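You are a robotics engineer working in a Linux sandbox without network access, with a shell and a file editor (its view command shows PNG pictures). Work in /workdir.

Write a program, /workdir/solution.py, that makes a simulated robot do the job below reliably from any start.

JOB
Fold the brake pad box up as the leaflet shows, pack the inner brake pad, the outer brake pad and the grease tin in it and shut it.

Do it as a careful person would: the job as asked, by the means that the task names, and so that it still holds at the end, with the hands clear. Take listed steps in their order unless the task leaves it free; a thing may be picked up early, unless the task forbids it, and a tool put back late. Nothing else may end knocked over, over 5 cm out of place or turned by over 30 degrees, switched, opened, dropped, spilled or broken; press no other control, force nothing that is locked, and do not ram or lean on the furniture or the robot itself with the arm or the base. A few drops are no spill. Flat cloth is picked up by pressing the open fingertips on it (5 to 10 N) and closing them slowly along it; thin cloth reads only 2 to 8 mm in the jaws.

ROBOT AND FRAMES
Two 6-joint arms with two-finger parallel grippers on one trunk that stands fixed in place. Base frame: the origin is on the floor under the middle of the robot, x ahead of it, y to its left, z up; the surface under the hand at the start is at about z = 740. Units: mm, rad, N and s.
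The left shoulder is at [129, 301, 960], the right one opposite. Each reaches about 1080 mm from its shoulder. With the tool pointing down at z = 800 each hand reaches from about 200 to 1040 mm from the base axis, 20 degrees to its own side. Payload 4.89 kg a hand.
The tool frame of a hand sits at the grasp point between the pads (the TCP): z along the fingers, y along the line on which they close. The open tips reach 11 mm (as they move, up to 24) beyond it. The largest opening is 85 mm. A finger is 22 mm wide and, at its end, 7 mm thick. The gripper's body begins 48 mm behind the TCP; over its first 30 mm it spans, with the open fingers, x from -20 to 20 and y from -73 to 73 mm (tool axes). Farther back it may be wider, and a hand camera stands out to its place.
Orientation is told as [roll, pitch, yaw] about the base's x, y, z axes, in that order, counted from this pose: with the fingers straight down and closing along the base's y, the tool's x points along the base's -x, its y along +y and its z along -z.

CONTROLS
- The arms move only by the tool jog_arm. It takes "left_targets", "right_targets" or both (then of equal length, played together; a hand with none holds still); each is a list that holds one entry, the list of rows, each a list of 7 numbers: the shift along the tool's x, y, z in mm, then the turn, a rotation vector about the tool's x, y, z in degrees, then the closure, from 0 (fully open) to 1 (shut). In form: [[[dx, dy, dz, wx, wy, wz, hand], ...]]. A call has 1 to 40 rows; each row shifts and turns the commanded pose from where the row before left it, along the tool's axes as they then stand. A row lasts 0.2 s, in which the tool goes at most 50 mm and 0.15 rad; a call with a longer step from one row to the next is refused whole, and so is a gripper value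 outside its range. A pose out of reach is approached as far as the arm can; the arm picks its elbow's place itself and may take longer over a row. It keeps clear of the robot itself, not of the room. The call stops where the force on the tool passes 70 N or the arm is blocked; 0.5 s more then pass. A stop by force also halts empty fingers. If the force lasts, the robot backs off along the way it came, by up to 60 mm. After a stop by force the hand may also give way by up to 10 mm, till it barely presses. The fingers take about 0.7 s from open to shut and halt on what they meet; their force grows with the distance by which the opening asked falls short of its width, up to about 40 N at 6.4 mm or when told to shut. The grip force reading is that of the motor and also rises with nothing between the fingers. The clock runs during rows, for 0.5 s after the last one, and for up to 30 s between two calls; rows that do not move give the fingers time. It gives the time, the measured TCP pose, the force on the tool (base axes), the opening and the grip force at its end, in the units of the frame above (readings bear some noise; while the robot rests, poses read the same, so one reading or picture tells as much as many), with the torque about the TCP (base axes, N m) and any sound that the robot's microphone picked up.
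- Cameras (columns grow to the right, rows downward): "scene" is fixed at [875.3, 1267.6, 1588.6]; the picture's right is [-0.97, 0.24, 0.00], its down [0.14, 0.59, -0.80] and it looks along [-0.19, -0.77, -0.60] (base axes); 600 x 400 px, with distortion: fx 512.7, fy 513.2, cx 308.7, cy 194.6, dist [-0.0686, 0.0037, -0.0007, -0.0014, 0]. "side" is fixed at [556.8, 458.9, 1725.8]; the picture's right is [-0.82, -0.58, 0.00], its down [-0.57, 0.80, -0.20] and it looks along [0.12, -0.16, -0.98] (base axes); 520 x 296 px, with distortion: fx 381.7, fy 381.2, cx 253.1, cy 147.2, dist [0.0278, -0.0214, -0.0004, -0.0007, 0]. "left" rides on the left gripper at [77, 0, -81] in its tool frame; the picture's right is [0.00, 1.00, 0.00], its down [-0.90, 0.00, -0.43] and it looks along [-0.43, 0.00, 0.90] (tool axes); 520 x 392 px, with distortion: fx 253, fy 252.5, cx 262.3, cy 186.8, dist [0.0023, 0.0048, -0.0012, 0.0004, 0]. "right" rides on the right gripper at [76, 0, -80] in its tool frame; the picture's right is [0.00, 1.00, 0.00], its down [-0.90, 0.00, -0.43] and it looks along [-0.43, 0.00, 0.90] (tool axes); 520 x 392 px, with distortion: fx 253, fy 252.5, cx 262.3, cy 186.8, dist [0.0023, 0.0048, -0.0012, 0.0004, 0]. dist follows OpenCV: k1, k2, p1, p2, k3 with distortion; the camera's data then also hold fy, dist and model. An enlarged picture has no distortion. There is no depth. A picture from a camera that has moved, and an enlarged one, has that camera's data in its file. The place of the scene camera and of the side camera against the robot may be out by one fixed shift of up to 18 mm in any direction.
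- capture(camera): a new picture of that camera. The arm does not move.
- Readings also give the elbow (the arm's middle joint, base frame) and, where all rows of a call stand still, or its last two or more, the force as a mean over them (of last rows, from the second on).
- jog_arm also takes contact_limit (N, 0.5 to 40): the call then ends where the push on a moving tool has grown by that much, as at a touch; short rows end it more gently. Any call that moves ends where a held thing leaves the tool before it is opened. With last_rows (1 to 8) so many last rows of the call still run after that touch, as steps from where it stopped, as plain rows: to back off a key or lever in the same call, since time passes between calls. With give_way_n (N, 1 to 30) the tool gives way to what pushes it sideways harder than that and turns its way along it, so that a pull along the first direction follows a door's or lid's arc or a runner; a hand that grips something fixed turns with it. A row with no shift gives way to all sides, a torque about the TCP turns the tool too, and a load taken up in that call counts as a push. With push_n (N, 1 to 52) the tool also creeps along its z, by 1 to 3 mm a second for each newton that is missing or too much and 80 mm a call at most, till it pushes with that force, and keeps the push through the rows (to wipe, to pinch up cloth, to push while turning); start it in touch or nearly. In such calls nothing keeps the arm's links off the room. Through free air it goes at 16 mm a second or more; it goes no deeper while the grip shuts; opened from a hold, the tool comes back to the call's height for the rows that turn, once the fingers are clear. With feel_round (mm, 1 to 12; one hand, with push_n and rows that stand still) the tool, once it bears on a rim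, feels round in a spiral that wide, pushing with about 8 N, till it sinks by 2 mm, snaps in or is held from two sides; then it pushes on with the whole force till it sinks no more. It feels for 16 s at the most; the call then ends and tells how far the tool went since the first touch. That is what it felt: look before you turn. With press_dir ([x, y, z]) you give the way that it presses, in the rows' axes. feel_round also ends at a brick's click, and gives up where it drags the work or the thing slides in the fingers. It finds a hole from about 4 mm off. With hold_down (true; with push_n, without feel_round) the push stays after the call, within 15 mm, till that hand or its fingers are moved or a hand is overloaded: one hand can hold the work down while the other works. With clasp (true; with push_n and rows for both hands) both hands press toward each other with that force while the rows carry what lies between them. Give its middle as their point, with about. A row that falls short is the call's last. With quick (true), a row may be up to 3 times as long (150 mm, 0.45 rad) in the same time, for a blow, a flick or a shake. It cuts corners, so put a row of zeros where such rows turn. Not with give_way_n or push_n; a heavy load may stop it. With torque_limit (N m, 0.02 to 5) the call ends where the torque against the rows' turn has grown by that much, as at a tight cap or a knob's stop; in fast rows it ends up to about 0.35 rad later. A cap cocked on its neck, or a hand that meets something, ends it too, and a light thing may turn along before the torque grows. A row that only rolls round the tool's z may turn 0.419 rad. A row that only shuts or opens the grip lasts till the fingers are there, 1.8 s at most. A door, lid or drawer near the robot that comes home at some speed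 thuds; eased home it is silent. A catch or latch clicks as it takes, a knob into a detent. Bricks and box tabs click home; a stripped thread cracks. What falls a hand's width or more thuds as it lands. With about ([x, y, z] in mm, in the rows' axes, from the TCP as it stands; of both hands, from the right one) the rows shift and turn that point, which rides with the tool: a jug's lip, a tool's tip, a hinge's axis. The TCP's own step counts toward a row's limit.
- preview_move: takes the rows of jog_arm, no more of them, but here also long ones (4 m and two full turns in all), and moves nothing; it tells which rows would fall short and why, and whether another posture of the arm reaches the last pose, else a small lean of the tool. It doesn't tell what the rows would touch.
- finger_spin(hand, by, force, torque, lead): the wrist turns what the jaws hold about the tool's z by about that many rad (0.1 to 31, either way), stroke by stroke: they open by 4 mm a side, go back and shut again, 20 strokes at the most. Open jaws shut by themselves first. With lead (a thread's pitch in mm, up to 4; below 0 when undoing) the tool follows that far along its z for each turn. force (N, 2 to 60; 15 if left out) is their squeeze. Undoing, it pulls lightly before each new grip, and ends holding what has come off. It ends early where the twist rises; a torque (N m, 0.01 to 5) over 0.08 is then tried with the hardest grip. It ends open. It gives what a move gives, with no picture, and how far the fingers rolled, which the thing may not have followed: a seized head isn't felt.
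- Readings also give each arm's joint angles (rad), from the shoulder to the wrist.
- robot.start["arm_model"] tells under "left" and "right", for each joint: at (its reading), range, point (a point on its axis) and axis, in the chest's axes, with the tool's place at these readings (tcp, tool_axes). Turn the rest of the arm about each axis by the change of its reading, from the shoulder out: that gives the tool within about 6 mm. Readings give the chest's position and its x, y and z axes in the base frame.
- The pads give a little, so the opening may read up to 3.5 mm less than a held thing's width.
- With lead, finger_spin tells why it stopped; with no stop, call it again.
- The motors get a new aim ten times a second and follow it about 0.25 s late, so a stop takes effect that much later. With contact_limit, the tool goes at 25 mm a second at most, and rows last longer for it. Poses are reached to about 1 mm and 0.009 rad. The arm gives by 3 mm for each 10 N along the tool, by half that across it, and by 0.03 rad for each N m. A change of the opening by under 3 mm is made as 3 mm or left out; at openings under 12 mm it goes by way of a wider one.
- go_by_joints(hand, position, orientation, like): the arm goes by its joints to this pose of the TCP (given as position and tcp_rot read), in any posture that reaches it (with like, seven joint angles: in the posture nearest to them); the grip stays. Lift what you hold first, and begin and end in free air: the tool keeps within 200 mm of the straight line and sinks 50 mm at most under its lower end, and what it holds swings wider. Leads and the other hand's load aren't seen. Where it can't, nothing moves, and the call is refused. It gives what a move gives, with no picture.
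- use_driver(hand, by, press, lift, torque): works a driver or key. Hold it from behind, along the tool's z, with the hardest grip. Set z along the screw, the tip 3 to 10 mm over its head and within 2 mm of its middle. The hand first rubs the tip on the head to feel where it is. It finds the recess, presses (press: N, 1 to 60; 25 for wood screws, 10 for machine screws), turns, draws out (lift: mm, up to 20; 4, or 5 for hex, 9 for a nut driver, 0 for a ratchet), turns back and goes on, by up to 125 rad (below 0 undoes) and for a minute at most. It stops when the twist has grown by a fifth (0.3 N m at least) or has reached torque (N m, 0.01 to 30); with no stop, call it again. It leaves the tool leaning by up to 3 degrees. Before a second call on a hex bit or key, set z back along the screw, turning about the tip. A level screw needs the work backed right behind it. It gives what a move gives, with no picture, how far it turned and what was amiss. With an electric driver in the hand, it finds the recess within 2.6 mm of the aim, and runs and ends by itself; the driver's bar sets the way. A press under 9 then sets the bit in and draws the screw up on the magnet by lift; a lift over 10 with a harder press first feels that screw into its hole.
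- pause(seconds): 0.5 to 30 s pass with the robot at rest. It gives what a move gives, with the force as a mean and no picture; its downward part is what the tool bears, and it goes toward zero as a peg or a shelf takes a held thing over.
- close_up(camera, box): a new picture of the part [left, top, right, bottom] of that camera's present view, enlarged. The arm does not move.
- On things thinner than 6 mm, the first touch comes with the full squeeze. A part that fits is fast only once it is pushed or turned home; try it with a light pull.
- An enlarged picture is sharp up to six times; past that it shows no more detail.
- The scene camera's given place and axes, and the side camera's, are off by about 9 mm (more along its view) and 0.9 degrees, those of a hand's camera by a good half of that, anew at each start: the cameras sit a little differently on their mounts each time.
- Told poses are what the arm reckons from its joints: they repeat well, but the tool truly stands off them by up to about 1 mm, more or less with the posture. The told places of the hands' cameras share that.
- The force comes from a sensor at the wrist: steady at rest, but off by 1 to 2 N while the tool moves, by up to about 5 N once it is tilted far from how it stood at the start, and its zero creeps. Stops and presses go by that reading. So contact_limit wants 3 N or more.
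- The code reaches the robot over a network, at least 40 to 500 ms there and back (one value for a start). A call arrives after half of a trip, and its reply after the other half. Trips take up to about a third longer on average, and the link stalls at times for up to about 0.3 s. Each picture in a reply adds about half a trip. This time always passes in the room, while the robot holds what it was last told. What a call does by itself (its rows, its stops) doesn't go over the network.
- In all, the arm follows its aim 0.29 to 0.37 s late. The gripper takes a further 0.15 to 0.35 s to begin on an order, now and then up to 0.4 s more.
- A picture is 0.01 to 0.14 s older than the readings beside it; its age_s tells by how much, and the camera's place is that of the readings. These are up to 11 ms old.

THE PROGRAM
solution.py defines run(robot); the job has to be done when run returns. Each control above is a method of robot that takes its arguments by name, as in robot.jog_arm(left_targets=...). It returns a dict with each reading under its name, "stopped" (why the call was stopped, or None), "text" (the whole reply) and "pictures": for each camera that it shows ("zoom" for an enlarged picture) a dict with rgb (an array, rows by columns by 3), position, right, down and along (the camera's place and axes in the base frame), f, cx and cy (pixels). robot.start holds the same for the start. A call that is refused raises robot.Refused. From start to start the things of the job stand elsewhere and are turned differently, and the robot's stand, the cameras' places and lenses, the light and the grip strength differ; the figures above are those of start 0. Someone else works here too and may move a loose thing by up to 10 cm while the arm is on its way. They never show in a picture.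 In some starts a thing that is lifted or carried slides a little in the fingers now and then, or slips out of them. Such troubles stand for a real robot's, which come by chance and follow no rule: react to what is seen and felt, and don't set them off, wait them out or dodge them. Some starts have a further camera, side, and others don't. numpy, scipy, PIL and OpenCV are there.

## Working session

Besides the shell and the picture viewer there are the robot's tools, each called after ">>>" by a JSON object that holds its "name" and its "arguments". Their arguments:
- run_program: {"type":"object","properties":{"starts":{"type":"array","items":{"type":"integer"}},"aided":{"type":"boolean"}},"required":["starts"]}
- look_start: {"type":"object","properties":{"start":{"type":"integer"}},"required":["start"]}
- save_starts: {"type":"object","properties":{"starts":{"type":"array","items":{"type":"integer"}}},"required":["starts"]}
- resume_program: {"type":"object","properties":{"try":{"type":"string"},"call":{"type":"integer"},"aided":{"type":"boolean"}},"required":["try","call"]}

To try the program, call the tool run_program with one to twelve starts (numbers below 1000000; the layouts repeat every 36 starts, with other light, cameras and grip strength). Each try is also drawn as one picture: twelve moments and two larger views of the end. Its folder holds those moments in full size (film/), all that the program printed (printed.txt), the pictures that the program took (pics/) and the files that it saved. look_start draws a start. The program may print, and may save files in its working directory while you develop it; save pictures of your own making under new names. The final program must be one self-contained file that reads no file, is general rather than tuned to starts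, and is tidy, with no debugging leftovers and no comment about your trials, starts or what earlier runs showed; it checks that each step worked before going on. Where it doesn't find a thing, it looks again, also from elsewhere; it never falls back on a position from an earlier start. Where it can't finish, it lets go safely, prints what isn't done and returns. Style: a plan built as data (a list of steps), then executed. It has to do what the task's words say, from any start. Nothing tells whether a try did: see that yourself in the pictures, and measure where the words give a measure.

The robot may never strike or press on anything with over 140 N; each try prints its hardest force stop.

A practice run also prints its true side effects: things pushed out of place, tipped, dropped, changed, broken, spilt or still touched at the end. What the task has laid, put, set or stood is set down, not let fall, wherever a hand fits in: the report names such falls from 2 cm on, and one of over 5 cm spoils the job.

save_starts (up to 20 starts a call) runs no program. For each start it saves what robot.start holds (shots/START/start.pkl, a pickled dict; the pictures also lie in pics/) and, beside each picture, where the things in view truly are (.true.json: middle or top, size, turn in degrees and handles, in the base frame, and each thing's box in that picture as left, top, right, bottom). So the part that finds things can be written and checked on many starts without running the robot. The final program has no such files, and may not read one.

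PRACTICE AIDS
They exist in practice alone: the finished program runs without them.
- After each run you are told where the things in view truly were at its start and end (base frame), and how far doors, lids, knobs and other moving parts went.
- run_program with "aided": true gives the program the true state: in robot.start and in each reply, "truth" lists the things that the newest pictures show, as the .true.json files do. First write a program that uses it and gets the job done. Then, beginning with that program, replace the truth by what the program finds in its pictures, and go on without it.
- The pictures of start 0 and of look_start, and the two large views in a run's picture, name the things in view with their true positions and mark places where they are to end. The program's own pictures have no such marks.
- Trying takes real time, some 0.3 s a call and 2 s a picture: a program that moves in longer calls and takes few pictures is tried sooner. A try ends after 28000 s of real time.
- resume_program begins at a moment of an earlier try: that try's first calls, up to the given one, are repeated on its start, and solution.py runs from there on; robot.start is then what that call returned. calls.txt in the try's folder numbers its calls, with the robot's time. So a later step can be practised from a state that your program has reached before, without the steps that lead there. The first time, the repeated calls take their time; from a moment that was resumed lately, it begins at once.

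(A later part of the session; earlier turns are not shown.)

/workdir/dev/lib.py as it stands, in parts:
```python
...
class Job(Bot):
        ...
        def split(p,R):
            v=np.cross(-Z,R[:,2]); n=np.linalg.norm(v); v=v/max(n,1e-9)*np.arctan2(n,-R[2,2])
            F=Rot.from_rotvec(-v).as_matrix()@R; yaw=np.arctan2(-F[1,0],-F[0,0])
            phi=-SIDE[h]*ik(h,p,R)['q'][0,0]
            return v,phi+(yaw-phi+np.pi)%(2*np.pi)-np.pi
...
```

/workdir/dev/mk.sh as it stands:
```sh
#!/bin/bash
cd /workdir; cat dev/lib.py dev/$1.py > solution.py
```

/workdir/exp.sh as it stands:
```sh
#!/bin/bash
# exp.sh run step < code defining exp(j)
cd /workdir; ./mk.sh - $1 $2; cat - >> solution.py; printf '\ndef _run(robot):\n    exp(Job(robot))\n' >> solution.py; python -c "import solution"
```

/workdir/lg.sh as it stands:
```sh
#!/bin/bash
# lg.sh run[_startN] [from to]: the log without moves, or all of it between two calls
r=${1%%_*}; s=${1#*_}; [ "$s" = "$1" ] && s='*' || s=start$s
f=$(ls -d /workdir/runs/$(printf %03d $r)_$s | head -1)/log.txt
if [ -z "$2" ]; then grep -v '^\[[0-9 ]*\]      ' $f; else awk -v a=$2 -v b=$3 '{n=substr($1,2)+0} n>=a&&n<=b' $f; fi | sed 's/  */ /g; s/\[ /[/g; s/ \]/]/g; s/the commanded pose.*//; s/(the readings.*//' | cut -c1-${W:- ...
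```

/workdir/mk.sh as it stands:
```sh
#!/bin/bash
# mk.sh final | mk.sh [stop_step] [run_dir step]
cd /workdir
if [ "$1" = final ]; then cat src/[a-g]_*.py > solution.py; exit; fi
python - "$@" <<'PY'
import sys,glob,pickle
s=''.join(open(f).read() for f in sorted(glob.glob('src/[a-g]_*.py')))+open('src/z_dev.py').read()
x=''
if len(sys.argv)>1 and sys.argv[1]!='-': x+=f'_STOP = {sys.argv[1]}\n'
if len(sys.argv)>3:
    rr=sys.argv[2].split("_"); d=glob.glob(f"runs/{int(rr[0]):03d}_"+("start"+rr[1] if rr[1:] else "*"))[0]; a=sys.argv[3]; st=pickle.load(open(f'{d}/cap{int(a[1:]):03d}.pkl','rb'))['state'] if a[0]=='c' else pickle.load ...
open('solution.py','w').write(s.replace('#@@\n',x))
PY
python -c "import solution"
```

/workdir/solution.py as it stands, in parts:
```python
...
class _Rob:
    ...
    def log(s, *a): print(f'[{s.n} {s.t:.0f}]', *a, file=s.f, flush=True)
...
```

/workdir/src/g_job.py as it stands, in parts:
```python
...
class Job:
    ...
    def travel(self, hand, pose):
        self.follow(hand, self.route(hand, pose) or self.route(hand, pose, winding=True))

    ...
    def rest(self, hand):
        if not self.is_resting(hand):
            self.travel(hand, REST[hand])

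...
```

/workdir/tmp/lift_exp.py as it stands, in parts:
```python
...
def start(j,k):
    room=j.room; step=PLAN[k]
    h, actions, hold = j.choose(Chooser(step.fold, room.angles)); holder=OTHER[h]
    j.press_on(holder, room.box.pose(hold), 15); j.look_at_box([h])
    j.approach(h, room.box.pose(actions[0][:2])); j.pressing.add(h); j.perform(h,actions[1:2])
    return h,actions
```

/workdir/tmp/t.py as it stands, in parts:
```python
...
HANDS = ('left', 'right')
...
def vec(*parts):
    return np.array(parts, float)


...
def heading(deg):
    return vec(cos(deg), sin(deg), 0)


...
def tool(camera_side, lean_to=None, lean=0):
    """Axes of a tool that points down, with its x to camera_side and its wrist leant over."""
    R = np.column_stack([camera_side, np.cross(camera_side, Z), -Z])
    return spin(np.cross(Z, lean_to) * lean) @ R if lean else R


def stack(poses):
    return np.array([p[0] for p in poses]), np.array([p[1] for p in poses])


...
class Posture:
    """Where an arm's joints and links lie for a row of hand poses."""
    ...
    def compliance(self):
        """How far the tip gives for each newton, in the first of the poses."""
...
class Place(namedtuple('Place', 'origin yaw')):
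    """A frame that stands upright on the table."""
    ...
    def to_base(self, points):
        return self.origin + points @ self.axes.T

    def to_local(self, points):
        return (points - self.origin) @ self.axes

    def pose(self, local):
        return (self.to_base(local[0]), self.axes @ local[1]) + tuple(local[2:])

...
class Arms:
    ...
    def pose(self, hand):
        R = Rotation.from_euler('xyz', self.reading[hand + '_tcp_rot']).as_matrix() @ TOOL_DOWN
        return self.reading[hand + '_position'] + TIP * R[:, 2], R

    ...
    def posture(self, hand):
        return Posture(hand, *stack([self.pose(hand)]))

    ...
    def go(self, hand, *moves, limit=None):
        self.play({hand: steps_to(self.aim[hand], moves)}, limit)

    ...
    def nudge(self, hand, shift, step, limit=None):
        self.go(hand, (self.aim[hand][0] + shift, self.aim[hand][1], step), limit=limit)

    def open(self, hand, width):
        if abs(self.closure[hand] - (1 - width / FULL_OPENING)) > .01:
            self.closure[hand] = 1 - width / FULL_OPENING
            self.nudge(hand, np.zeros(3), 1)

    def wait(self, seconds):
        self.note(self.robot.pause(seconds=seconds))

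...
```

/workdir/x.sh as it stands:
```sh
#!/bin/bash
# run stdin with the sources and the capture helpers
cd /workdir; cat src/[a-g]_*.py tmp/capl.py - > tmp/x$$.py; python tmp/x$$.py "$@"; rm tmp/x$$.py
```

```bash
cd /workdir; ./exp.sh 76_31 c338 <<'EOF'

def exp(j):
    a, R = j.arms, j.robot
    b = j.room.box
    a.aim['right'] = b.pose((vec(-.4, 301.5, -2.1), a.pose('right')[1])); a.aim['right'] = (a.aim['right'][0], a.pose('right')[1])
    print(R.start['text'][-900:] if 'text' in R.start else '')
    for k in range(3):
        a.wait(1); print('rest', a.reading['right_contact_force'], a.reading['left_contact_force'], a.reading['stopped'])
    for k in range(9):
        try: a.nudge('right', b.axes @ vec(0, -1, .15), 2)
        except Trouble as e: print(k, a.reading['text']); break
        print(k, b.to_local(a.pose('right')[0]), -np.array(a.reading['right_contact_force']) @ b.axes, a.reading['right_ft_torque'], a.reading['left_contact_force'])
EOF
```

```text
runs/076_start31 call 338
```

>>> {"name": "resume_program", "arguments": {"try": "runs/076_start31", "call": 348, "aided": true}}

```text
start 31: the program ran to its end; ended at 944 s after 12 calls; force stops 0; side effects: pad box lid is still touched; pad box flap is still touched; picture: runs/077_start31/film.png
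truly, at the start (base frame, mm): brake pad box middle [713.0, -162.0, 741.0], turned 93.0 degrees; inner brake pad middle [959.0, -322.0, 749.0], turned 149.0 degrees; brake pad box inside top [712.0, -162.0, 743.0], turned 93.0 degrees; outer brake pad middle [774.0, -347.0, 749.0], turned 143.0 degrees; grease tin middle [534.0, -348.0, 749.0], turned -119.0 degrees; brake pad box right back ear middle [612.0, -54.0, 741.0], turned to 0.0 degrees (shut 90.0, open 0.0); brake pad box right lid wing middle [519.0, -69.0, 741.0], turned to 0.0 degrees (shut 90.0, open 0.0); brake pad box right side middle [707.0, -49.0, 741.0], turned to 0.0 degrees (shut 90.0, open 0.0); brake pad box lid middle [527.0, -172.0, 741.0], turned to 0.0 degrees (shut 90.0, open 0.0); brake pad box back wall middle [618.0, -167.0, 741.0], turned to -0.0 degrees (shut 90.0, open 0.0); brake pad box lid flap middle [442.0, -177.0, 741.0], turned to 0.0 degrees (shut 90.0, open 0.0); box leaflet middle [727.0, -534.0, 873.0], turned 180.0 degrees; brake pad box left lid wing middle [530.0, -275.0, 741.0], turned to 0.0 degrees (shut 90.0, open 0.0); brake pad box right front ear middle [805.0, -44.0, 741.0], turned to -0.0 degrees (shut 90.0, open 0.0); brake pad box left back ear middle [624.0, -280.0, 741.0], turned to 0.0 degrees (shut 90.0, open 0.0); brake pad box front wall middle [809.0, -157.0, 741.0], turned to -0.0 degrees (shut 90.0, open 0.0)
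truly, at the end (base frame, mm): brake pad box middle [592.0, -122.0, 742.0], turned 95.0 degrees; inner brake pad middle [959.0, -322.0, 749.0], turned 149.0 degrees; brake pad box inside top [591.0, -122.0, 743.0], turned 95.0 degrees; outer brake pad middle [398.0, -364.0, 749.0], turned 142.0 degrees; grease tin middle [534.0, -348.0, 749.0], turned -119.0 degrees; brake pad box lid flap middle [321.0, -148.0, 742.0], turned to 0.2 degrees (shut 90.0, open 0.0); brake pad box lid middle [407.0, -140.0, 741.0], turned to 0.3 degrees (shut 90.0, open 0.0); brake pad box back wall middle [497.0, -131.0, 741.0], turned to -0.3 degrees (shut 90.0, open 0.0); brake pad box right lid wing middle [396.0, -54.0, 758.0], turned to 93.5 degrees (shut 90.0, open 0.0); brake pad box right back ear middle [514.0, -63.0, 762.0], turned to 86.8 degrees (shut 90.0, open 0.0); brake pad box left lid wing middle [412.0, -225.0, 758.0], turned to 95.0 degrees (shut 90.0, open 0.0); brake pad box left back ear middle [527.0, -195.0, 762.0], turned to 87.8 degrees (shut 90.0, open 0.0); brake pad box right side middle [584.0, -31.0, 763.0], turned to 91.7 degrees (shut 90.0, open 0.0); brake pad box left side middle [601.0, -212.0, 763.0], turned to 91.6 degrees (shut 90.0, open 0.0); brake pad box inner wall middle [659.0, -115.0, 763.0], turned to 88.6 degrees (shut 90.0, open 0.0); brake pad box wall top middle [663.0, -115.0, 785.0], turned to 90.5 degrees (shut 90.0, open 0.0)
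truly, parts that move: brake pad box right back ear turns from 90 (shut) to 0 (open) degrees: 0 at the start, -78.9 to 156 on the way, 86.8 at the end; brake pad box right lid wing turns from 90 (shut) to 0 (open) degrees: 0 at the start, 0 to 172 on the way, 93.5 at the end; brake pad box right side turns from 90 (shut) to 0 (open) degrees: 0 at the start, 0 to 161 on the way, 91.7 at the end; brake pad box lid turns from 90 (shut) to 0 (open) degrees: 0 at the start, -0.2 to 0.3 on the way, 0.3 at the end; brake pad box back wall turns from 90 (shut) to 0 (open) degrees: -0 at the start, -0.3 to 0.4 on the way, -0.3 at the end; brake pad box lid flap turns from 90 (shut) to 0 (open) degrees: 0 at the start, 0 to 0.2 on the way, 0.2 at the end; brake pad box left lid wing turns from 90 (shut) to 0 (open) degrees: 0 at the start, 0 to 172 on the way, 95 at the end; brake pad box right front ear turns from 90 (shut) to 0 (open) degrees: -0 at the start, -78.9 to 156.3 on the way, 89.6 at the end
t: 929.0
left_position: [437.5, -113.9, 767.1]
left_tcp_rot: [-0.138, -0.159, -1.461]
left_contact_force: [5.5, -2.4, 45.9]
left_ft_torque: [0.43, -0.12, -0.03]
left_grip_width: 0.0
left_grasp_force: 14.3
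left_joint angles: [0.668, 0.667, 0.0, 1.744, 2.423, 1.361, -0.801]
left_elbow: [261.9, 252.0, 1294.0]
right_position: [292.2, -151.7, 763.8]
right_tcp_rot: [-0.002, 0.002, 0.098]
right_contact_force: [-1.5, -1.9, 8.9]
right_ft_torque: [0.07, -0.16, 0.01]
right_grip_width: 0.0
right_grasp_force: 18.1
right_joint angles: [0.469, 0.225, 0.0, 2.566, 2.789, 1.571, 0.372]
right_elbow: [142.0, -371.2, 1373.9]
right joints allow a turn about the tool's z of: [2.618, -3.316]
chest position: [-0.5, 0.0, 960.0]
chest axes: [[1.0, 0.0, 0.0006], [0.0, 1.0, -0.0002], [-0.0006, 0.0002, 1.0]]
rest [-1.6, -1.6, 8.8] [5.4, -2.1, 45.9] None
rest [-1.4, -1.7, 8.7] [4.9, -2.6, 45.8] None
rest [-1.4, -1.9, 8.8] [5.4, -2.1, 46.1] None
0 [ -0.1 301.7  -0.2] [-0.3 -3.5 -6.1] [0.08, -0.15, 0.0] [5.0, -2.2, 46.0]
1 [  0.4 301.1  -0.1] [ 0.6 -5.  -6.9] [0.03, -0.08, -0.02] [5.1, -2.4, 45.8]
2 [  0.4 301.1  -0.1] [ 0.8 -7.3 -7.3] [0.05, -0.05, -0.02] [3.4, -1.2, 46.2]
3 [  0.4 301.1   0. ] [-0.7 -9.7 -7.7] [0.07, 0.01, -0.01] [3.4, -1.2, 46.2]
4 [  0.4 301.1   0. ] [  1.8 -11.1  -8.2] [0.05, 0.01, -0.02] [3.6, -0.8, 46.2]
5 [  0.3 301.1   0. ] [  0.1 -13.4  -8.6] [0.04, 0.08, -0.01] [3.6, -0.8, 45.9]
6 [  0.4 301.    0.1] [  0.7 -16.6  -6.7] [0.03, 0.16, -0.01] [3.7, -0.9, 45.8]
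7 [  0.2 300.9   0.2] [ -0.8 -19.2  -6.9] [0.03, 0.24, 0.0] [3.9, -1.1, 46.0]
8 [  0.2 300.9   0.2] [  0.2 -23.3  -7.9] [0.02, 0.27, 0.0] [4.3, -1.0, 45.9]
```

```bash
cd /workdir; ./exp.sh 76_31 c338 <<'EOF'

def exp(j):
    a, R = j.arms, j.robot
    b = j.room.box
    Q = b.axes @ tool(Y)
    a.aim['right'] = (b.to_base(vec(-.4, 301.5, -2.1)), Q)
    for k in range(10):
        try:
            a.go('right', (b.to_base(vec(-.2, 292.5, 0)), Q, 2))
            print(k, b.to_local(a.pose('right')[0]), -np.array(a.reading['right_contact_force']) @ b.axes)
            a.go('right', (b.to_base(vec(0, 306.5, 12)), Q, 4), (b.to_base(vec(0, 306.5, -2)), Q, 4), (b.to_base(vec(-.4, 301.5, -2.1)), Q, 2))
        except Trouble as e: print(k, a.reading['text']); break
EOF
```

```text
runs/076_start31 call 338
```

>>> {"name": "resume_program", "arguments": {"try": "runs/076_start31", "call": 348}}

```text
start 31: the program ran to its end; ended at 935 s after 2 calls; force stops 1, the hardest at 70 N; side effects: pad box lid is still touched; picture: runs/078_start31/film.png
truly, at the start (base frame, mm): brake pad box middle [713.0, -162.0, 741.0], turned 93.0 degrees; inner brake pad middle [959.0, -322.0, 749.0], turned 149.0 degrees; brake pad box inside top [712.0, -162.0, 743.0], turned 93.0 degrees; outer brake pad middle [774.0, -347.0, 749.0], turned 143.0 degrees; grease tin middle [534.0, -348.0, 749.0], turned -119.0 degrees; brake pad box right back ear middle [612.0, -54.0, 741.0], turned to 0.0 degrees (shut 90.0, open 0.0); brake pad box right lid wing middle [519.0, -69.0, 741.0], turned to 0.0 degrees (shut 90.0, open 0.0); brake pad box right side middle [707.0, -49.0, 741.0], turned to 0.0 degrees (shut 90.0, open 0.0); brake pad box lid middle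 [527.0, -172.0, 741.0], turned to 0.0 degrees (shut 90.0, open 0.0); brake pad box back wall middle [618.0, -167.0, 741.0], turned to -0.0 degrees (shut 90.0, open 0.0); brake pad box lid flap middle [442.0, -177.0, 741.0], turned to 0.0 degrees (shut 90.0, open 0.0); box leaflet middle [727.0, -534.0, 873.0], turned 180.0 degrees; brake pad box left lid wing middle [530.0, -275.0, 741.0], turned to 0.0 degrees (shut 90.0, open 0.0); brake pad box right front ear middle [805.0, -44.0, 741.0], turned to -0.0 degrees (shut 90.0, open 0.0); brake pad box left back ear middle [624.0, -280.0, 741.0], turned to 0.0 degrees (shut 90.0, open 0.0); brake pad box front wall middle [809.0, -157.0, 741.0], turned to -0.0 degrees (shut 90.0, open 0.0)
truly, at the end (base frame, mm): brake pad box middle [592.0, -122.0, 742.0], turned 95.0 degrees; inner brake pad middle [959.0, -322.0, 749.0], turned 149.0 degrees; brake pad box inside top [591.0, -122.0, 743.0], turned 95.0 degrees; outer brake pad middle [398.0, -364.0, 749.0], turned 142.0 degrees; grease tin middle [534.0, -348.0, 749.0], turned -119.0 degrees; brake pad box lid flap middle [321.0, -148.0, 742.0], turned to 1.4 degrees (shut 90.0, open 0.0); brake pad box lid middle [407.0, -140.0, 741.0], turned to 0.0 degrees (shut 90.0, open 0.0); brake pad box back wall middle [497.0, -131.0, 742.0], turned to -0.0 degrees (shut 90.0, open 0.0); brake pad box right lid wing middle [396.0, -54.0, 758.0], turned to 93.5 degrees (shut 90.0, open 0.0); brake pad box right back ear middle [514.0, -63.0, 762.0], turned to 86.8 degrees (shut 90.0, open 0.0); brake pad box left lid wing middle [413.0, -225.0, 758.0], turned to 95.0 degrees (shut 90.0, open 0.0); brake pad box left back ear middle [528.0, -195.0, 762.0], turned to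 87.8 degrees (shut 90.0, open 0.0); brake pad box right side middle [584.0, -31.0, 763.0], turned to 91.7 degrees (shut 90.0, open 0.0); brake pad box left side middle [601.0, -212.0, 763.0], turned to 91.7 degrees (shut 90.0, open 0.0); brake pad box inner wall middle [659.0, -115.0, 763.0], turned to 88.6 degrees (shut 90.0, open 0.0); brake pad box wall top middle [663.0, -115.0, 785.0], turned to 90.5 degrees (shut 90.0, open 0.0)
truly, parts that move: brake pad box right back ear turns from 90 (shut) to 0 (open) degrees: 0 at the start, 0 to 86.8 on the way, 86.8 at the end; brake pad box right lid wing turns from 90 (shut) to 0 (open) degrees: 0 at the start, 0 to 93.5 on the way, 93.5 at the end; brake pad box right side turns from 90 (shut) to 0 (open) degrees: 0 at the start, 0 to 91.7 on the way, 91.7 at the end; brake pad box lid turns from 90 (shut) to 0 (open) degrees: 0 at the start, 0 to 0.3 on the way, 0 at the end; brake pad box back wall turns from 90 (shut) to 0 (open) degrees: -0 at the start, -0.3 to -0 on the way, -0 at the end; brake pad box lid flap turns from 90 (shut) to 0 (open) degrees: 0 at the start, 0 to 1.4 on the way, 1.4 at the end; brake pad box left lid wing turns from 90 (shut) to 0 (open) degrees: 0 at the start, 0 to 95 on the way, 95 at the end; brake pad box right front ear turns from 90 (shut) to 0 (open) degrees: -0 at the start, -0 to -0 on the way, -0 at the end
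0 [  0.  301.    0.2] [  0.6 -23.2  -8.1]
0 t: 934.2
left_position: [436.9, -113.7, 768.0]
left_tcp_rot: [-0.14, -0.157, -1.461]
left_contact_force: [-0.6, 1.4, 7.5]
left_ft_torque: [0.31, -0.24, -0.02]
left_grip_width: 0.0
left_grasp_force: 19.1
left_joint angles: [0.668, 0.665, 0.0, 1.744, 2.417, 1.361, -0.801]
left_elbow: [261.1, 252.1, 1295.0]
right_position: [290.0, -151.8, 765.9]
right_tcp_rot: [0.0, 0.002, 0.098]
right_contact_force: [-0.5, 0.2, -0.6]
right_ft_torque: [-0.03, -0.1, -0.02]
right_grip_width: 0.0
right_grasp_force: 17.8
right_joint angles: [0.471, 0.215, 0.0, 2.569, 2.782, 1.571, 0.374]
right_elbow: [137.0, -373.1, 1374.9]
right joints allow a turn about the tool's z of: [2.618, -3.316]
chest position: [-0.7, -0.3, 959.9]
chest axes: [[1.0, -0.0001, 0.0008], [0.0001, 1.0, 0.0001], [-0.0008, -0.0001, 1.0]]
stops so far: 1, the hardest at 70 N
stopped in row 12 (right hand): the force on the tool passed its limit at 70 N (the readings are from after the stop); the commanded pose is now the measured one
```

```bash
cd /workdir; ./exp.sh 76_31 c338 <<'EOF'

def exp(j):
    a, R = j.arms, j.robot
    b = j.room.box
    Q = b.axes @ tool(Y)
    a.aim['right'] = (b.to_base(vec(-.4, 301.5, -2.1)), Q)
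    def tryit(label, ks, *pts):
        out = []
        for k in range(ks):
            for p in pts:
                try: a.go('right', *[(b.to_base(vec(*q[:3])), Q, q[3]) for q in p]); out.append('.')
                except Trouble as e: out.append(f'[{str(e)[11:17]} {b.to_local(a.pose("right")[0])}]')
        print(label, ''.join(out), a.reading['left_contact_force'], a.reading['text'].count('stops so far') and a.reading['text'].split('stops so far')[1][:28])
    tryit('air, left pressing', 6, [(0, 306, 12, 4), (0, 306, 2, 4)], [(0, 312, 2, 2)], [(0, 303, 2, 2)])
    tryit('table, left pressing', 6, [(0, 306, 12, 4), (0, 306, -2, 4)], [(0, 301.5, -2, 2)], [(0, 293, 0, 2)])
    a.aim['left'] = a.pose('left'); a.nudge('left', 20 * Z, 4)
    tryit('table, left off', 8, [(0, 309, 12, 4), (0, 309, -2, 4)], [(0, 304, -2, 2)])
EOF
```

```text
runs/076_start31 call 338
```

>>> {"name": "resume_program", "arguments": {"try": "runs/076_start31", "call": 348}}

```text
start 31: the program ran to its end; ended at 1035 s after 53 calls; force stops 18, the hardest at 70 N; side effects: none; picture: runs/079_start31/film.png
truly, at the start (base frame, mm): brake pad box middle [713.0, -162.0, 741.0], turned 93.0 degrees; inner brake pad middle [959.0, -322.0, 749.0], turned 149.0 degrees; brake pad box inside top [712.0, -162.0, 743.0], turned 93.0 degrees; outer brake pad middle [774.0, -347.0, 749.0], turned 143.0 degrees; grease tin middle [534.0, -348.0, 749.0], turned -119.0 degrees; brake pad box right back ear middle [612.0, -54.0, 741.0], turned to 0.0 degrees (shut 90.0, open 0.0); brake pad box right lid wing middle [519.0, -69.0, 741.0], turned to 0.0 degrees (shut 90.0, open 0.0); brake pad box right side middle [707.0, -49.0, 741.0], turned to 0.0 degrees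 (shut 90.0, open 0.0); brake pad box lid middle [527.0, -172.0, 741.0], turned to 0.0 degrees (shut 90.0, open 0.0); brake pad box back wall middle [618.0, -167.0, 741.0], turned to -0.0 degrees (shut 90.0, open 0.0); brake pad box lid flap middle [442.0, -177.0, 741.0], turned to 0.0 degrees (shut 90.0, open 0.0); box leaflet middle [727.0, -534.0, 873.0], turned 180.0 degrees; brake pad box left lid wing middle [530.0, -275.0, 741.0], turned to 0.0 degrees (shut 90.0, open 0.0); brake pad box right front ear middle [805.0, -44.0, 741.0], turned to -0.0 degrees (shut 90.0, open 0.0); brake pad box left back ear middle [624.0, -280.0, 741.0], turned to 0.0 degrees (shut 90.0, open 0.0); brake pad box front wall middle [809.0, -157.0, 741.0], turned to -0.0 degrees (shut 90.0, open 0.0)
truly, at the end (base frame, mm): brake pad box middle [602.0, -119.0, 742.0], turned 96.0 degrees; inner brake pad middle [959.0, -322.0, 749.0], turned 149.0 degrees; brake pad box inside top [600.0, -120.0, 743.0], turned 96.0 degrees; outer brake pad middle [398.0, -364.0, 749.0], turned 142.0 degrees; grease tin middle [534.0, -348.0, 749.0], turned -119.0 degrees; brake pad box lid flap middle [331.0, -146.0, 742.0], turned to 0.1 degrees (shut 90.0, open 0.0); brake pad box lid middle [416.0, -138.0, 741.0], turned to 0.0 degrees (shut 90.0, open 0.0); brake pad box right lid wing middle [405.0, -52.0, 758.0], turned to 93.5 degrees (shut 90.0, open 0.0); brake pad box back wall middle [506.0, -129.0, 742.0], turned to -0.0 degrees (shut 90.0, open 0.0); brake pad box right back ear middle [524.0, -60.0, 762.0], turned to 86.7 degrees (shut 90.0, open 0.0); brake pad box left lid wing middle [422.0, -223.0, 758.0], turned to 95.0 degrees (shut 90.0, open 0.0); brake pad box left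 back ear middle [537.0, -193.0, 762.0], turned to 87.7 degrees (shut 90.0, open 0.0); brake pad box right side middle [593.0, -29.0, 763.0], turned to 91.6 degrees (shut 90.0, open 0.0); brake pad box left side middle [611.0, -210.0, 763.0], turned to 91.6 degrees (shut 90.0, open 0.0); brake pad box wall top middle [672.0, -113.0, 785.0], turned to 90.4 degrees (shut 90.0, open 0.0); brake pad box front wall middle [676.0, -112.0, 763.0], turned to 89.3 degrees (shut 90.0, open 0.0)
truly, parts that move: brake pad box right back ear turns from 90 (shut) to 0 (open) degrees: 0 at the start, 0 to 86.8 on the way, 86.7 at the end; brake pad box right lid wing turns from 90 (shut) to 0 (open) degrees: 0 at the start, 0 to 93.5 on the way, 93.5 at the end; brake pad box right side turns from 90 (shut) to 0 (open) degrees: 0 at the start, 0 to 91.7 on the way, 91.6 at the end; brake pad box lid turns from 90 (shut) to 0 (open) degrees: 0 at the start, 0 to 0.3 on the way, 0 at the end; brake pad box back wall turns from 90 (shut) to 0 (open) degrees: -0 at the start, -0.3 to -0 on the way, -0 at the end; brake pad box lid flap turns from 90 (shut) to 0 (open) degrees: 0 at the start, 0 to 0.3 on the way, 0.1 at the end; brake pad box left lid wing turns from 90 (shut) to 0 (open) degrees: 0 at the start, 0 to 95 on the way, 95 at the end; brake pad box right front ear turns from 90 (shut) to 0 (open) degrees: -0 at the start, -0 to -0 on the way, -0 at the end
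air, left pressing .................. [2.7, -0.8, 46.7] 0
table, left pressing [row 7  [ -0.1 306.9   0.1]]....[row 4  [ -0.3 297.9   0. ]].[row 3  [  0.2 303.5   0.7]]..[row 3  [  1.  302.9  -0.1]].[row 9  [ -0.  305.2   1.5]].[row 3  [ -0.5 302.1   0. ]].[row 3  [  0.7 301.6   0. ]]. [0.2, -1.2, 0.7] : 7, the hardest at 70 N
table, left off [row 9  [ -0.2 310.    0. ]][row 4  [  0.6 303.3   0. ]][row 8  [  0.5 308.3  -0.1]][row 3  [ -0.3 305.   -0.1]].[row 3  [ -0.1 305.9   0. ]].[row 3  [  0.2 306.3  -0.2]][row 8  [ -0.1 309.4  -0.2]][row 3  [  0.  304.2   0. ]][row 8  [  0.2 309.    0.1]][row 3  [ -0.1 304.6   0.3]]...[row 3  [  0.2 306.1   0. ]] [-0.7, -1.4, 0.6] : 18, the hardest at 70 N
st
```

```bash
cd /workdir; ./x.sh <<'EOF'
import re
rows=[]
for f in sorted(glob.glob('runs/07[0-6]_*/log.txt')):
    box=None; step=None; seen=set()
    for l in open(f):
        m=re.search(r'===== (\d+)',l)
        if m: step=int(m[1])
        m=re.search(r'see share.*box \[\s*(\S+)\s+(\S+?)\s*\] (\S+)',l)
        if m: box=Place(vec(float(m[1]),float(m[2]),740),float(m[3]))
        m=re.search(r'(left|right) \d+ tip \[(.*?)\] aim \[(.*?)\] push \[(.*?)\]',l)
        if m and box and step in (3,4,7,8,9,10,11):
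            t=np.array(m[2].split(),float); p=np.array(m[4].split(),float)
            if t[2]<.6 and p[2]<-3 and (step,m[1]) not in seen:
                seen.add((step,m[1])); tip=box.to_base(t); P=Posture(m[1],*stack([(tip,tool(X))]))
                rows.append((round(np.hypot(*(tip-P.shoulder[0])[:2])),f[5:17],step,m[1],round(float(P.compliance()[2,2]),2)))
rows.sort(); print(len(rows)); [print(r) for r in rows[:22]]
EOF
```

```text
251
(315, '073_start11/', 9, 'left', 0.33)
(335, '070_start5/l', 10, 'right', 0.33)
(349, '075_start22/', 10, 'right', 0.34)
(351, '073_start13/', 8, 'right', 0.34)
(351, '076_start31/', 10, 'right', 0.34)
(352, '074_start13/', 8, 'right', 0.34)
(363, '075_start22/', 11, 'right', 0.34)
(366, '075_start30/', 9, 'left', 0.35)
(372, '076_start31/', 8, 'right', 0.35)
(373, '070_start8/l', 4, 'left', 0.35)
(374, '074_start18/', 9, 'left', 0.35)
(378, '070_start10/', 10, 'right', 0.35)
(378, '075_start27/', 11, 'right', 0.35)
(381, '075_start28/', 10, 'right', 0.35)
(382, '073_start11/', 10, 'left', 0.35)
(383, '075_start24/', 9, 'left', 0.35)
(385, '073_start11/', 11, 'left', 0.35)
(386, '076_start32/', 9, 'left', 0.35)
(388, '070_start10/', 11, 'right', 0.35)
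(388, '070_start5/l', 8, 'right', 0.35)
(392, '076_start9/l', 10, 'right', 0.36)
(394, '075_start28/', 11, 'right', 0.36)
```

```bash
cd /workdir; ./exp.sh 76_31 c338 <<'EOF'

def exp(j):
    a, R = j.arms, j.robot
    b = j.room.box
    a.aim = {h: a.pose(h) for h in HANDS}
    a.nudge('left', 80 * Z, 8); a.nudge('right', 80 * Z, 8); j.rest('left')
    for x, y, yaw in ((0, 309, 90), (0, 309, 0), (0, 309, 160), (0, 325, 90), (60, 309, 90), (120, 309, 90), (-60, 309, 90), (-140, 280, 90), (-150, 200, 90)):
        Q = b.axes @ tool(heading(yaw)); out = []
        try:
            j.travel('right', (b.to_base(vec(x, y, 50)), Q))
        except Trouble as e: print(x, y, e); continue
        for k in range(4):
            for p in ([(x, y, 8, 6), (x, y, -2, 4)], [(x + 5, y, -2, 2)]):
                try: a.go('right', *[(b.to_base(vec(*q[:3])), Q, q[3]) for q in p]); out.append('.')
                except Trouble as e: out.append('X')
        P = a.posture('right')
        print(a.pose('right')[0], yaw, 'r', np.hypot(*(a.pose('right')[0] - P.shoulder[0])[:2]).round(), 'roll', P.roll, ''.join(out))
        a.nudge('right', 50 * Z, 20)
EOF
```

```text
runs/076_start31 call 338
```

>>> {"name": "resume_program", "arguments": {"try": "runs/076_start31", "call": 348}}

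```text
start 31: the program ran to its end; ended at 932 s after 1 calls; force stops 0; side effects: pad box flap is still touched; picture: runs/080_start31/film.png
truly, at the start (base frame, mm): brake pad box middle [713.0, -162.0, 741.0], turned 93.0 degrees; inner brake pad middle [959.0, -322.0, 749.0], turned 149.0 degrees; brake pad box inside top [712.0, -162.0, 743.0], turned 93.0 degrees; outer brake pad middle [774.0, -347.0, 749.0], turned 143.0 degrees; grease tin middle [534.0, -348.0, 749.0], turned -119.0 degrees; brake pad box right back ear middle [612.0, -54.0, 741.0], turned to 0.0 degrees (shut 90.0, open 0.0); brake pad box right lid wing middle [519.0, -69.0, 741.0], turned to 0.0 degrees (shut 90.0, open 0.0); brake pad box right side middle [707.0, -49.0, 741.0], turned to 0.0 degrees (shut 90.0, open 0.0); brake pad box lid middle [527.0, -172.0, 741.0], turned to 0.0 degrees (shut 90.0, open 0.0); brake pad box back wall middle [618.0, -167.0, 741.0], turned to -0.0 degrees (shut 90.0, open 0.0); brake pad box lid flap middle [442.0, -177.0, 741.0], turned to 0.0 degrees (shut 90.0, open 0.0); box leaflet middle [727.0, -534.0, 873.0], turned 180.0 degrees; brake pad box left lid wing middle [530.0, -275.0, 741.0], turned to 0.0 degrees (shut 90.0, open 0.0); brake pad box right front ear middle [805.0, -44.0, 741.0], turned to -0.0 degrees (shut 90.0, open 0.0); brake pad box left back ear middle [624.0, -280.0, 741.0], turned to 0.0 degrees (shut 90.0, open 0.0); brake pad box front wall middle [809.0, -157.0, 741.0], turned to -0.0 degrees (shut 90.0, open 0.0)
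truly, at the end (base frame, mm): brake pad box middle [591.0, -121.0, 742.0], turned 95.0 degrees; inner brake pad middle [959.0, -322.0, 749.0], turned 149.0 degrees; brake pad box inside top [590.0, -122.0, 743.0], turned 95.0 degrees; outer brake pad middle [398.0, -364.0, 749.0], turned 142.0 degrees; grease tin middle [534.0, -348.0, 749.0], turned -119.0 degrees; brake pad box lid flap middle [320.0, -147.0, 742.0], turned to 0.3 degrees (shut 90.0, open 0.0); brake pad box lid middle [406.0, -139.0, 741.0], turned to 0.2 degrees (shut 90.0, open 0.0); brake pad box right lid wing middle [395.0, -54.0, 758.0], turned to 93.5 degrees (shut 90.0, open 0.0); brake pad box back wall middle [496.0, -131.0, 742.0], turned to -0.2 degrees (shut 90.0, open 0.0); brake pad box right back ear middle [513.0, -62.0, 762.0], turned to 86.8 degrees (shut 90.0, open 0.0); brake pad box left lid wing middle [411.0, -225.0, 758.0], turned to 95.0 degrees (shut 90.0, open 0.0); brake pad box left back ear middle [526.0, -194.0, 762.0], turned to 87.8 degrees (shut 90.0, open 0.0); brake pad box right side middle [583.0, -31.0, 763.0], turned to 91.7 degrees (shut 90.0, open 0.0); brake pad box left side middle [600.0, -212.0, 763.0], turned to 91.7 degrees (shut 90.0, open 0.0); brake pad box wall top middle [662.0, -115.0, 785.0], turned to 90.5 degrees (shut 90.0, open 0.0); brake pad box front wall middle [665.0, -114.0, 763.0], turned to 89.3 degrees (shut 90.0, open 0.0)
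truly, parts that move: brake pad box right back ear turns from 90 (shut) to 0 (open) degrees: 0 at the start, 0 to 86.8 on the way, 86.8 at the end; brake pad box right lid wing turns from 90 (shut) to 0 (open) degrees: 0 at the start, 0 to 93.5 on the way, 93.5 at the end; brake pad box right side turns from 90 (shut) to 0 (open) degrees: 0 at the start, 0 to 91.7 on the way, 91.7 at the end; brake pad box lid turns from 90 (shut) to 0 (open) degrees: 0 at the start, 0 to 0.3 on the way, 0.2 at the end; brake pad box back wall turns from 90 (shut) to 0 (open) degrees: -0 at the start, -0.3 to -0 on the way, -0.2 at the end; brake pad box lid flap turns from 90 (shut) to 0 (open) degrees: 0 at the start, 0 to 0.3 on the way, 0.3 at the end; brake pad box left lid wing turns from 90 (shut) to 0 (open) degrees: 0 at the start, 0 to 95 on the way, 95 at the end; brake pad box right front ear turns from 90 (shut) to 0 (open) degrees: -0 at the start, -0 to -0 on the way, -0 at the end
ion.py", line 2130, in run
    try: _run(R)
         ~~~~^^^
  File "solution.py", line 2154, in _run
    exp(Job(robot))
    ~~~^^^^^^^^^^^^
  File "solution.py", line 2139, in exp
    a.nudge('left', 80 * Z, 8); a.nudge('right', 80 * Z, 8); j.rest('left')
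    ~~~~~~~^^^^^^^^^^^^^^^^^^^
  File "solution.py", line 1333, in nudge
    self.go(hand, (self.aim[hand][0] + shift, self.aim[hand][1], step), limit=limit)
    ~~~~~~~^^^^^^^^^^^^^^^^^^^^^^^^^^^^^^^^^^^^^^^^^^^^^^^^^^^^^^^^^^^^^^^^^^^^^^^^^
  File "solution.py", line 1323, in go
    self.play({hand: steps_to(self.aim[hand], moves)}, limit)
    ~~~~~~~~~^^^^^^^^^^^^^^^^^^^^^^^^^^^^^^^^^^^^^^^^^^^^^^^^
  File "solution.py", line 2069, in new
    out = old(self, *a, **k)
  File "solution.py", line 1320, in play
    raise Trouble(self.reading['stopped'] or 'an arm fell short of its aim')
<run_path>.Trouble: an arm fell short of its aim
```

```bash
cd /workdir; sed -i "s/    a.aim = {h: a.pose(h) for h in HANDS}/    a.aim = {h: a.pose(h) for h in HANDS}; a.aim['left'] = (b.to_base(vec(22.8, 161.6, -17.1)), a.aim['left'][1])/" solution.py; grep -n "22.8, 161.6" solution.py | head
```

```text
2138:    a.aim = {h: a.pose(h) for h in HANDS}; a.aim['left'] = (b.to_base(vec(22.8, 161.6, -17.1)), a.aim['left'][1])
```

>>> {"name": "resume_program", "arguments": {"try": "runs/076_start31", "call": 348}}

```text
start 31: the program ran to its end; ended at 1112 s after 93 calls; force stops 14, the hardest at 70 N; side effects: none; picture: runs/081_start31/film.png
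truly, at the start (base frame, mm): brake pad box middle [713.0, -162.0, 741.0], turned 93.0 degrees; inner brake pad middle [959.0, -322.0, 749.0], turned 149.0 degrees; brake pad box inside top [712.0, -162.0, 743.0], turned 93.0 degrees; outer brake pad middle [774.0, -347.0, 749.0], turned 143.0 degrees; grease tin middle [534.0, -348.0, 749.0], turned -119.0 degrees; brake pad box right back ear middle [612.0, -54.0, 741.0], turned to 0.0 degrees (shut 90.0, open 0.0); brake pad box right lid wing middle [519.0, -69.0, 741.0], turned to 0.0 degrees (shut 90.0, open 0.0); brake pad box right side middle [707.0, -49.0, 741.0], turned to 0.0 degrees (shut 90.0, open 0.0); brake pad box lid middle [527.0, -172.0, 741.0], turned to 0.0 degrees (shut 90.0, open 0.0); brake pad box back wall middle [618.0, -167.0, 741.0], turned to -0.0 degrees (shut 90.0, open 0.0); brake pad box lid flap middle [442.0, -177.0, 741.0], turned to 0.0 degrees (shut 90.0, open 0.0); box leaflet middle [727.0, -534.0, 873.0], turned 180.0 degrees; brake pad box left lid wing middle [530.0, -275.0, 741.0], turned to 0.0 degrees (shut 90.0, open 0.0); brake pad box right front ear middle [805.0, -44.0, 741.0], turned to -0.0 degrees (shut 90.0, open 0.0); brake pad box left back ear middle [624.0, -280.0, 741.0], turned to 0.0 degrees (shut 90.0, open 0.0); brake pad box front wall middle [809.0, -157.0, 741.0], turned to -0.0 degrees (shut 90.0, open 0.0)
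truly, at the end (base frame, mm): brake pad box middle [591.0, -121.0, 742.0], turned 95.0 degrees; inner brake pad middle [959.0, -322.0, 749.0], turned 149.0 degrees; brake pad box inside top [590.0, -122.0, 743.0], turned 95.0 degrees; outer brake pad middle [398.0, -364.0, 749.0], turned 142.0 degrees; grease tin middle [534.0, -348.0, 749.0], turned -119.0 degrees; brake pad box left lid wing middle [411.0, -225.0, 758.0], turned to 95.0 degrees (shut 90.0, open 0.0); brake pad box left back ear middle [526.0, -194.0, 762.0], turned to 87.8 degrees (shut 90.0, open 0.0); brake pad box lid middle [406.0, -139.0, 741.0], turned to 0.2 degrees (shut 90.0, open 0.0); brake pad box lid flap middle [320.0, -147.0, 742.0], turned to 0.3 degrees (shut 90.0, open 0.0); brake pad box back wall middle [496.0, -131.0, 742.0], turned to -0.2 degrees (shut 90.0, open 0.0); brake pad box left side middle [600.0, -212.0, 763.0], turned to 91.7 degrees (shut 90.0, open 0.0); brake pad box right lid wing middle [395.0, -54.0, 758.0], turned to 93.5 degrees (shut 90.0, open 0.0); brake pad box right back ear middle [513.0, -62.0, 762.0], turned to 86.8 degrees (shut 90.0, open 0.0); brake pad box inner wall middle [658.0, -115.0, 763.0], turned to 88.6 degrees (shut 90.0, open 0.0); brake pad box wall top middle [662.0, -115.0, 785.0], turned to 90.5 degrees (shut 90.0, open 0.0); brake pad box right side middle [583.0, -31.0, 763.0], turned to 91.7 degrees (shut 90.0, open 0.0)
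truly, parts that move: brake pad box right back ear turns from 90 (shut) to 0 (open) degrees: 0 at the start, 0 to 86.8 on the way, 86.8 at the end; brake pad box right lid wing turns from 90 (shut) to 0 (open) degrees: 0 at the start, 0 to 93.5 on the way, 93.5 at the end; brake pad box right side turns from 90 (shut) to 0 (open) degrees: 0 at the start, 0 to 91.7 on the way, 91.7 at the end; brake pad box lid turns from 90 (shut) to 0 (open) degrees: 0 at the start, 0 to 0.3 on the way, 0.2 at the end; brake pad box back wall turns from 90 (shut) to 0 (open) degrees: -0 at the start, -0.3 to -0 on the way, -0.2 at the end; brake pad box lid flap turns from 90 (shut) to 0 (open) degrees: 0 at the start, 0 to 0.3 on the way, 0.3 at the end; brake pad box left lid wing turns from 90 (shut) to 0 (open) degrees: 0 at the start, 0 to 95 on the way, 95 at the end; brake pad box right front ear turns from 90 (shut) to 0 (open) degrees: -0 at the start, -0 to -0 on the way, -0 at the end
[ 285.4 -147.4  739.8] 90 r 354.0 roll [22.6] ........
[ 284.6 -147.1  740.1] 0 r 353.0 roll [112.6] .X......
[ 284.8 -148.7  740. ] 160 r 352.0 roll [-47.7] X..XX.XX
[ 269.2 -149.4  739.9] 90 r 342.0 roll [23.8] ........
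[279.1 -89.  739.8] 90 r 397.0 roll [31.4] ......X.
[273.1 -28.8 739.9] 90 r 445.0 roll [38.5] ........
[ 291.1 -209.   739.8] 90 r 313.0 roll [11.8] X.X...X.
[ 327.7 -284.8  739.9] 90 r 300.0 roll [-5.] X.X.X.X.
[ 408.1 -286.8  739.9] 90 r 373.0 roll [-5.5] ........
```

```bash
cd /workdir; W=175 ./lg.sh 76_35 | awk '{n=substr($1,2)+0} n>=385&&n<=510' | grep -v "label\|sight_thing.*score 0.[789]"; W=170 ./lg.sh 76_35 396 420 | grep -E "left|right" | grep -v TROUBLE
```

```text
[394 1021] thing inner brake pad [953.8 370. 740.] 68.0 err [-0.2 -1.] 0.0
[403 1051] see share 0.99 moved 216.7 box [480.1 118.1] 359.3 err [0.1 -0.9] 0.3 | fw=90/89? wt=90/87? iw=90/92 bw=31/40 lid=20/27 flap=59/51 ls=96/91 lfe=90/90 lbe=88/88 lw=1
[403 1051] TROUBLE the box has been moved ['run', 'run', 'carry_out', 'carry_out', '<lambda>', 'pack']
[405 1058] TROUBLE the left arm has no free way ['carry_out', 'recover', 'let_go', 'set_down', 'travel', 'follow']
[413 1076] sight_thing [587.8 -81. 740.] 126.0 score 0.62 from [585.8 -81. 740.] 120.0
[419 1085] thing inner brake pad [587.8 -79. 740.] 129.0 err [-47.2 -36.] -81.0
[419 1085] TROUBLE there is no way to slide the inner brake pad ['carry_out', 'carry_out', '<lambda>', 'pack', 'draw_near', 'thing_slide']
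[428 1112] see share 0.97 moved 17.8 box [477.4 101.1] 359.6 err [-0.6 0.1] -0.4 | fw=90/89 wt=90/87 iw=90/92 bw=31/32 lid=20/23 flap=59/51 ls=96/91? lfe=90/90? lbe=88/88 lw=1
[432 1121] thing inner brake pad [630.7 -194.5 740.] 30.0 err [-3.3 -0.5] 0.0
[441 1139] see share 0.97 moved 1.8 box [478.3 99.7] 359.7 err [0.3 -1.3] -0.3 | fw=90/89 wt=90/87 iw=90/92 bw=31/32 lid=20/23 flap=59/51? ls=96/91 lfe=90/90? lbe=88/88 lw=100
[449 1158] ===== 15 pack the outer brake pad
[453 1163] thing outer brake pad [587.8 -80. 740.] 129.0 err [-1.2 0.] 1.0
[462 1187] sight_box share 0.70 cpu 0.8
[462 1187] TROUBLE the box isn't seen where it should be ['carry_out', 'carry_out', '<lambda>', 'pack', 'see_box']
[472 1208] see share 0.93 moved 1.7 box [477.8 98.2] 359.7 err [-0.2 -2.8] -0.3 | fw=90/89 wt=90/87 iw=90/92 bw=31/32 lid=20/23 flap=59/51 ls=96/91 lfe=90/90? lbe=88/88 lw=100
[475 1211] thing outer brake pad [649.8 79.7 740.] 89.0 err [-1.2 -0.3] 0.0
[485 1236] see share 0.93 moved 3.3 box [475.7 99.7] 359.3 err [-2.3 -1.3] -0.7 | fw=90/89 wt=90/87 iw=90/92 bw=31/32 lid=20/23 flap=59/51? ls=96/91 lfe=90/90? lbe=88/88 lw=10
[489 1244] TROUBLE the outer brake pad meets something on its way down ['run', 'carry_out', 'carry_out', '<lambda>', 'pack', 'let_down']
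[499 1264] see share 0.98 moved 2.2 box [477. 100.9] 359.5 err [-1. -0.1] -0.5 | fw=90/89 wt=90/87 iw=90/92 bw=31/32 lid=20/23 flap=59/51 ls=96/91? lfe=90/90? lbe=88/88 lw=100
[502 1267] thing outer brake pad [644.6 101.8 740.] 89.0 err [0.6 -0.2] 0.0
[396 1032] left 1 tip [117.9 414.7 43.7] aim [117.5 414.4 44.] push [0. 0.4 -0.4] other [-0. 0.5 0.6] w 62
[397 1034] left 3 tip [117.5 413.8 43.7] aim [117.5 414.4 44.] push [0.3 0. -0.4] other [0.2 0.2 0.7] w 62
[398 1036] left 6 tip [117.5 413.9 -1.1] aim [117.5 414.4 -1.] push [0. -0.3 -0.3] other [0. 0.2 0.7] w 62
[399 1038] left 1 tip [117.6 413.9 -0.8] aim [117.5 414.4 -1.] push [-0.2 0.1 -0.3] other [-0.1 0.1 0.8] w 45
[400 1040] left 4 tip [117.7 413.9 28.6] aim [117.5 414.4 29.] push [-0.3 0.1 3.1] other [0. 0.2 0.6] w 45
[401 1047] left 30 tip [-159. -20.5 28.5] aim [-160. -20. 30.] push [-0. -0.7 3.] other [0.2 0.1 0.6] w 45
[404 1054] left 6 tip [-43.1 212.1 83.8] aim [-42.9 213. 85.] push [0.3 0.2 2.8] other [0.1 -0.2 -1.4] w 45
[420 1094] left 6 tip [157.2 -311.8 30.1] aim [156.5 -311.6 29.] push [0.1 -0.3 2.7] other [0.1 0.2 -0.1] w 45
```

```bash
cd /workdir; W=110 ./lg.sh 76_33 | grep -E "=====|slide|work_place|thing " | grep -v sight_thing
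```

```text
[0 0] ===== 0 find the blank and the parts
[4 0] ===== 1 slide the blank within reach
[4 0] work_place Place(origin=array([627.7, 166.4, 740.]), yaw=np.float64(169.54612270792956)) cpu 6.7
[4 0] slide ['left'] 15 [687.7 226.4] 125 -> [615.7 154.4] 125
[20 50] work_place Place(origin=array([632.4, 153.6, 740.]), yaw=np.float64(169.08264564475041)) cpu 5.5
[22 59] thing grease tin [772.7 48.4 740.] 0.0 err [-0.3 -8.6] -12.0
[35 94] work_place Place(origin=array([632.4, 153.6, 740.]), yaw=np.float64(169.08264564475041)) cpu 5.2
[35 94] slide ['left', 'right'] 15 [632.4 153.6] 124 -> [632.4 153.6] 178
[60 153] work_place Place(origin=array([652.4, 151. , 740.]), yaw=np.float64(116.05970317327623)) cpu 5.0
[60 153] slide ['left', 'right'] 15 [652.4 151.] 146 -> [652.4 151.] 110
[84 211] work_place Place(origin=array([628.7, 180.6, 740.]), yaw=np.float64(117.05190429553093)) cpu 5.0
[84 211] slide ['left', 'right'] 15 [628.7 180.6] 132 -> [628.7 180.6] 114
[106 267] work_place Place(origin=array([625.4, 168.9, 740.]), yaw=np.float64(169.45516409242208)) cpu 5.1
[106 267] slide ['left', 'right'] 15 [625.4 168.9] 124 -> [625.4 168.9] 178
[134 335] work_place Place(origin=array([634.8, 186.5, 740.]), yaw=np.float64(146.67505322863082)) cpu 3.5
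[134 335] ===== 2 learn how the hands' cameras sit
[148 382] ===== 3 fold up the left side
[179 483] ===== 4 fold up the right side
[214 577] ===== 5 fold in the left ears
[214 577] work_place Place(origin=array([544.7, 166.3, 740.]), yaw=np.float64(191.3147803267238)) cpu 6.0
[214 577] slide ['left'] 15 [644.7 186.3] 146 -> [524.7 162.3] 146
[229 624] work_place Place(origin=array([566.8, 149.2, 740.]), yaw=np.float64(192.86132315068946)) cpu 3.5
[229 624] slide ['left', 'right'] 15 [566.8 149.2] 148 -> [566.8 149.2] 202
[254 686] work_place Place(origin=array([563.8, 154.8, 740.]), yaw=np.float64(174.6549143153788)) cpu 0.7
[279 769] ===== 6 fold in the right ears
[304 850] ===== 7 fold up the front wall and roll it over the ears
[353 973] ===== 8 fold the lid's left wing
[386 1073] ===== 9 fold the lid's right wing
[419 1162] ===== 10 fold the lid's flap
[449 1232] ===== 11 crease the lid
[479 1306] ===== 12 raise the back wall
[501 1380] ===== 13 make sure of room for shutting
[501 1380] ===== 14 pack the inner brake pad
[508 1395] thing inner brake pad [1073.7 365.4 740.] 99.0 err [0.7 1.4] 0.0
[508 1395] slide ['left'] 9 [1073.7 365.4] 99 -> [953.7 365.4] 99
[522 1428] thing inner brake pad [956.7 365.4 740.] 98.0 err [0.7 0.4] 0.0
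[539 1468] ===== 15 pack the outer brake pad
[543 1476] thing outer brake pad [895.7 172.4 740.] 72.0 err [2.7 0.4] -2.0
[560 1517] ===== 16 pack the grease tin
[563 1524] thing grease tin [729.7 -168.6 740.] 0.0 err [1.7 -0.6] -12.0
[580 1568] ===== 17 shut the lid and tuck in its flap
```

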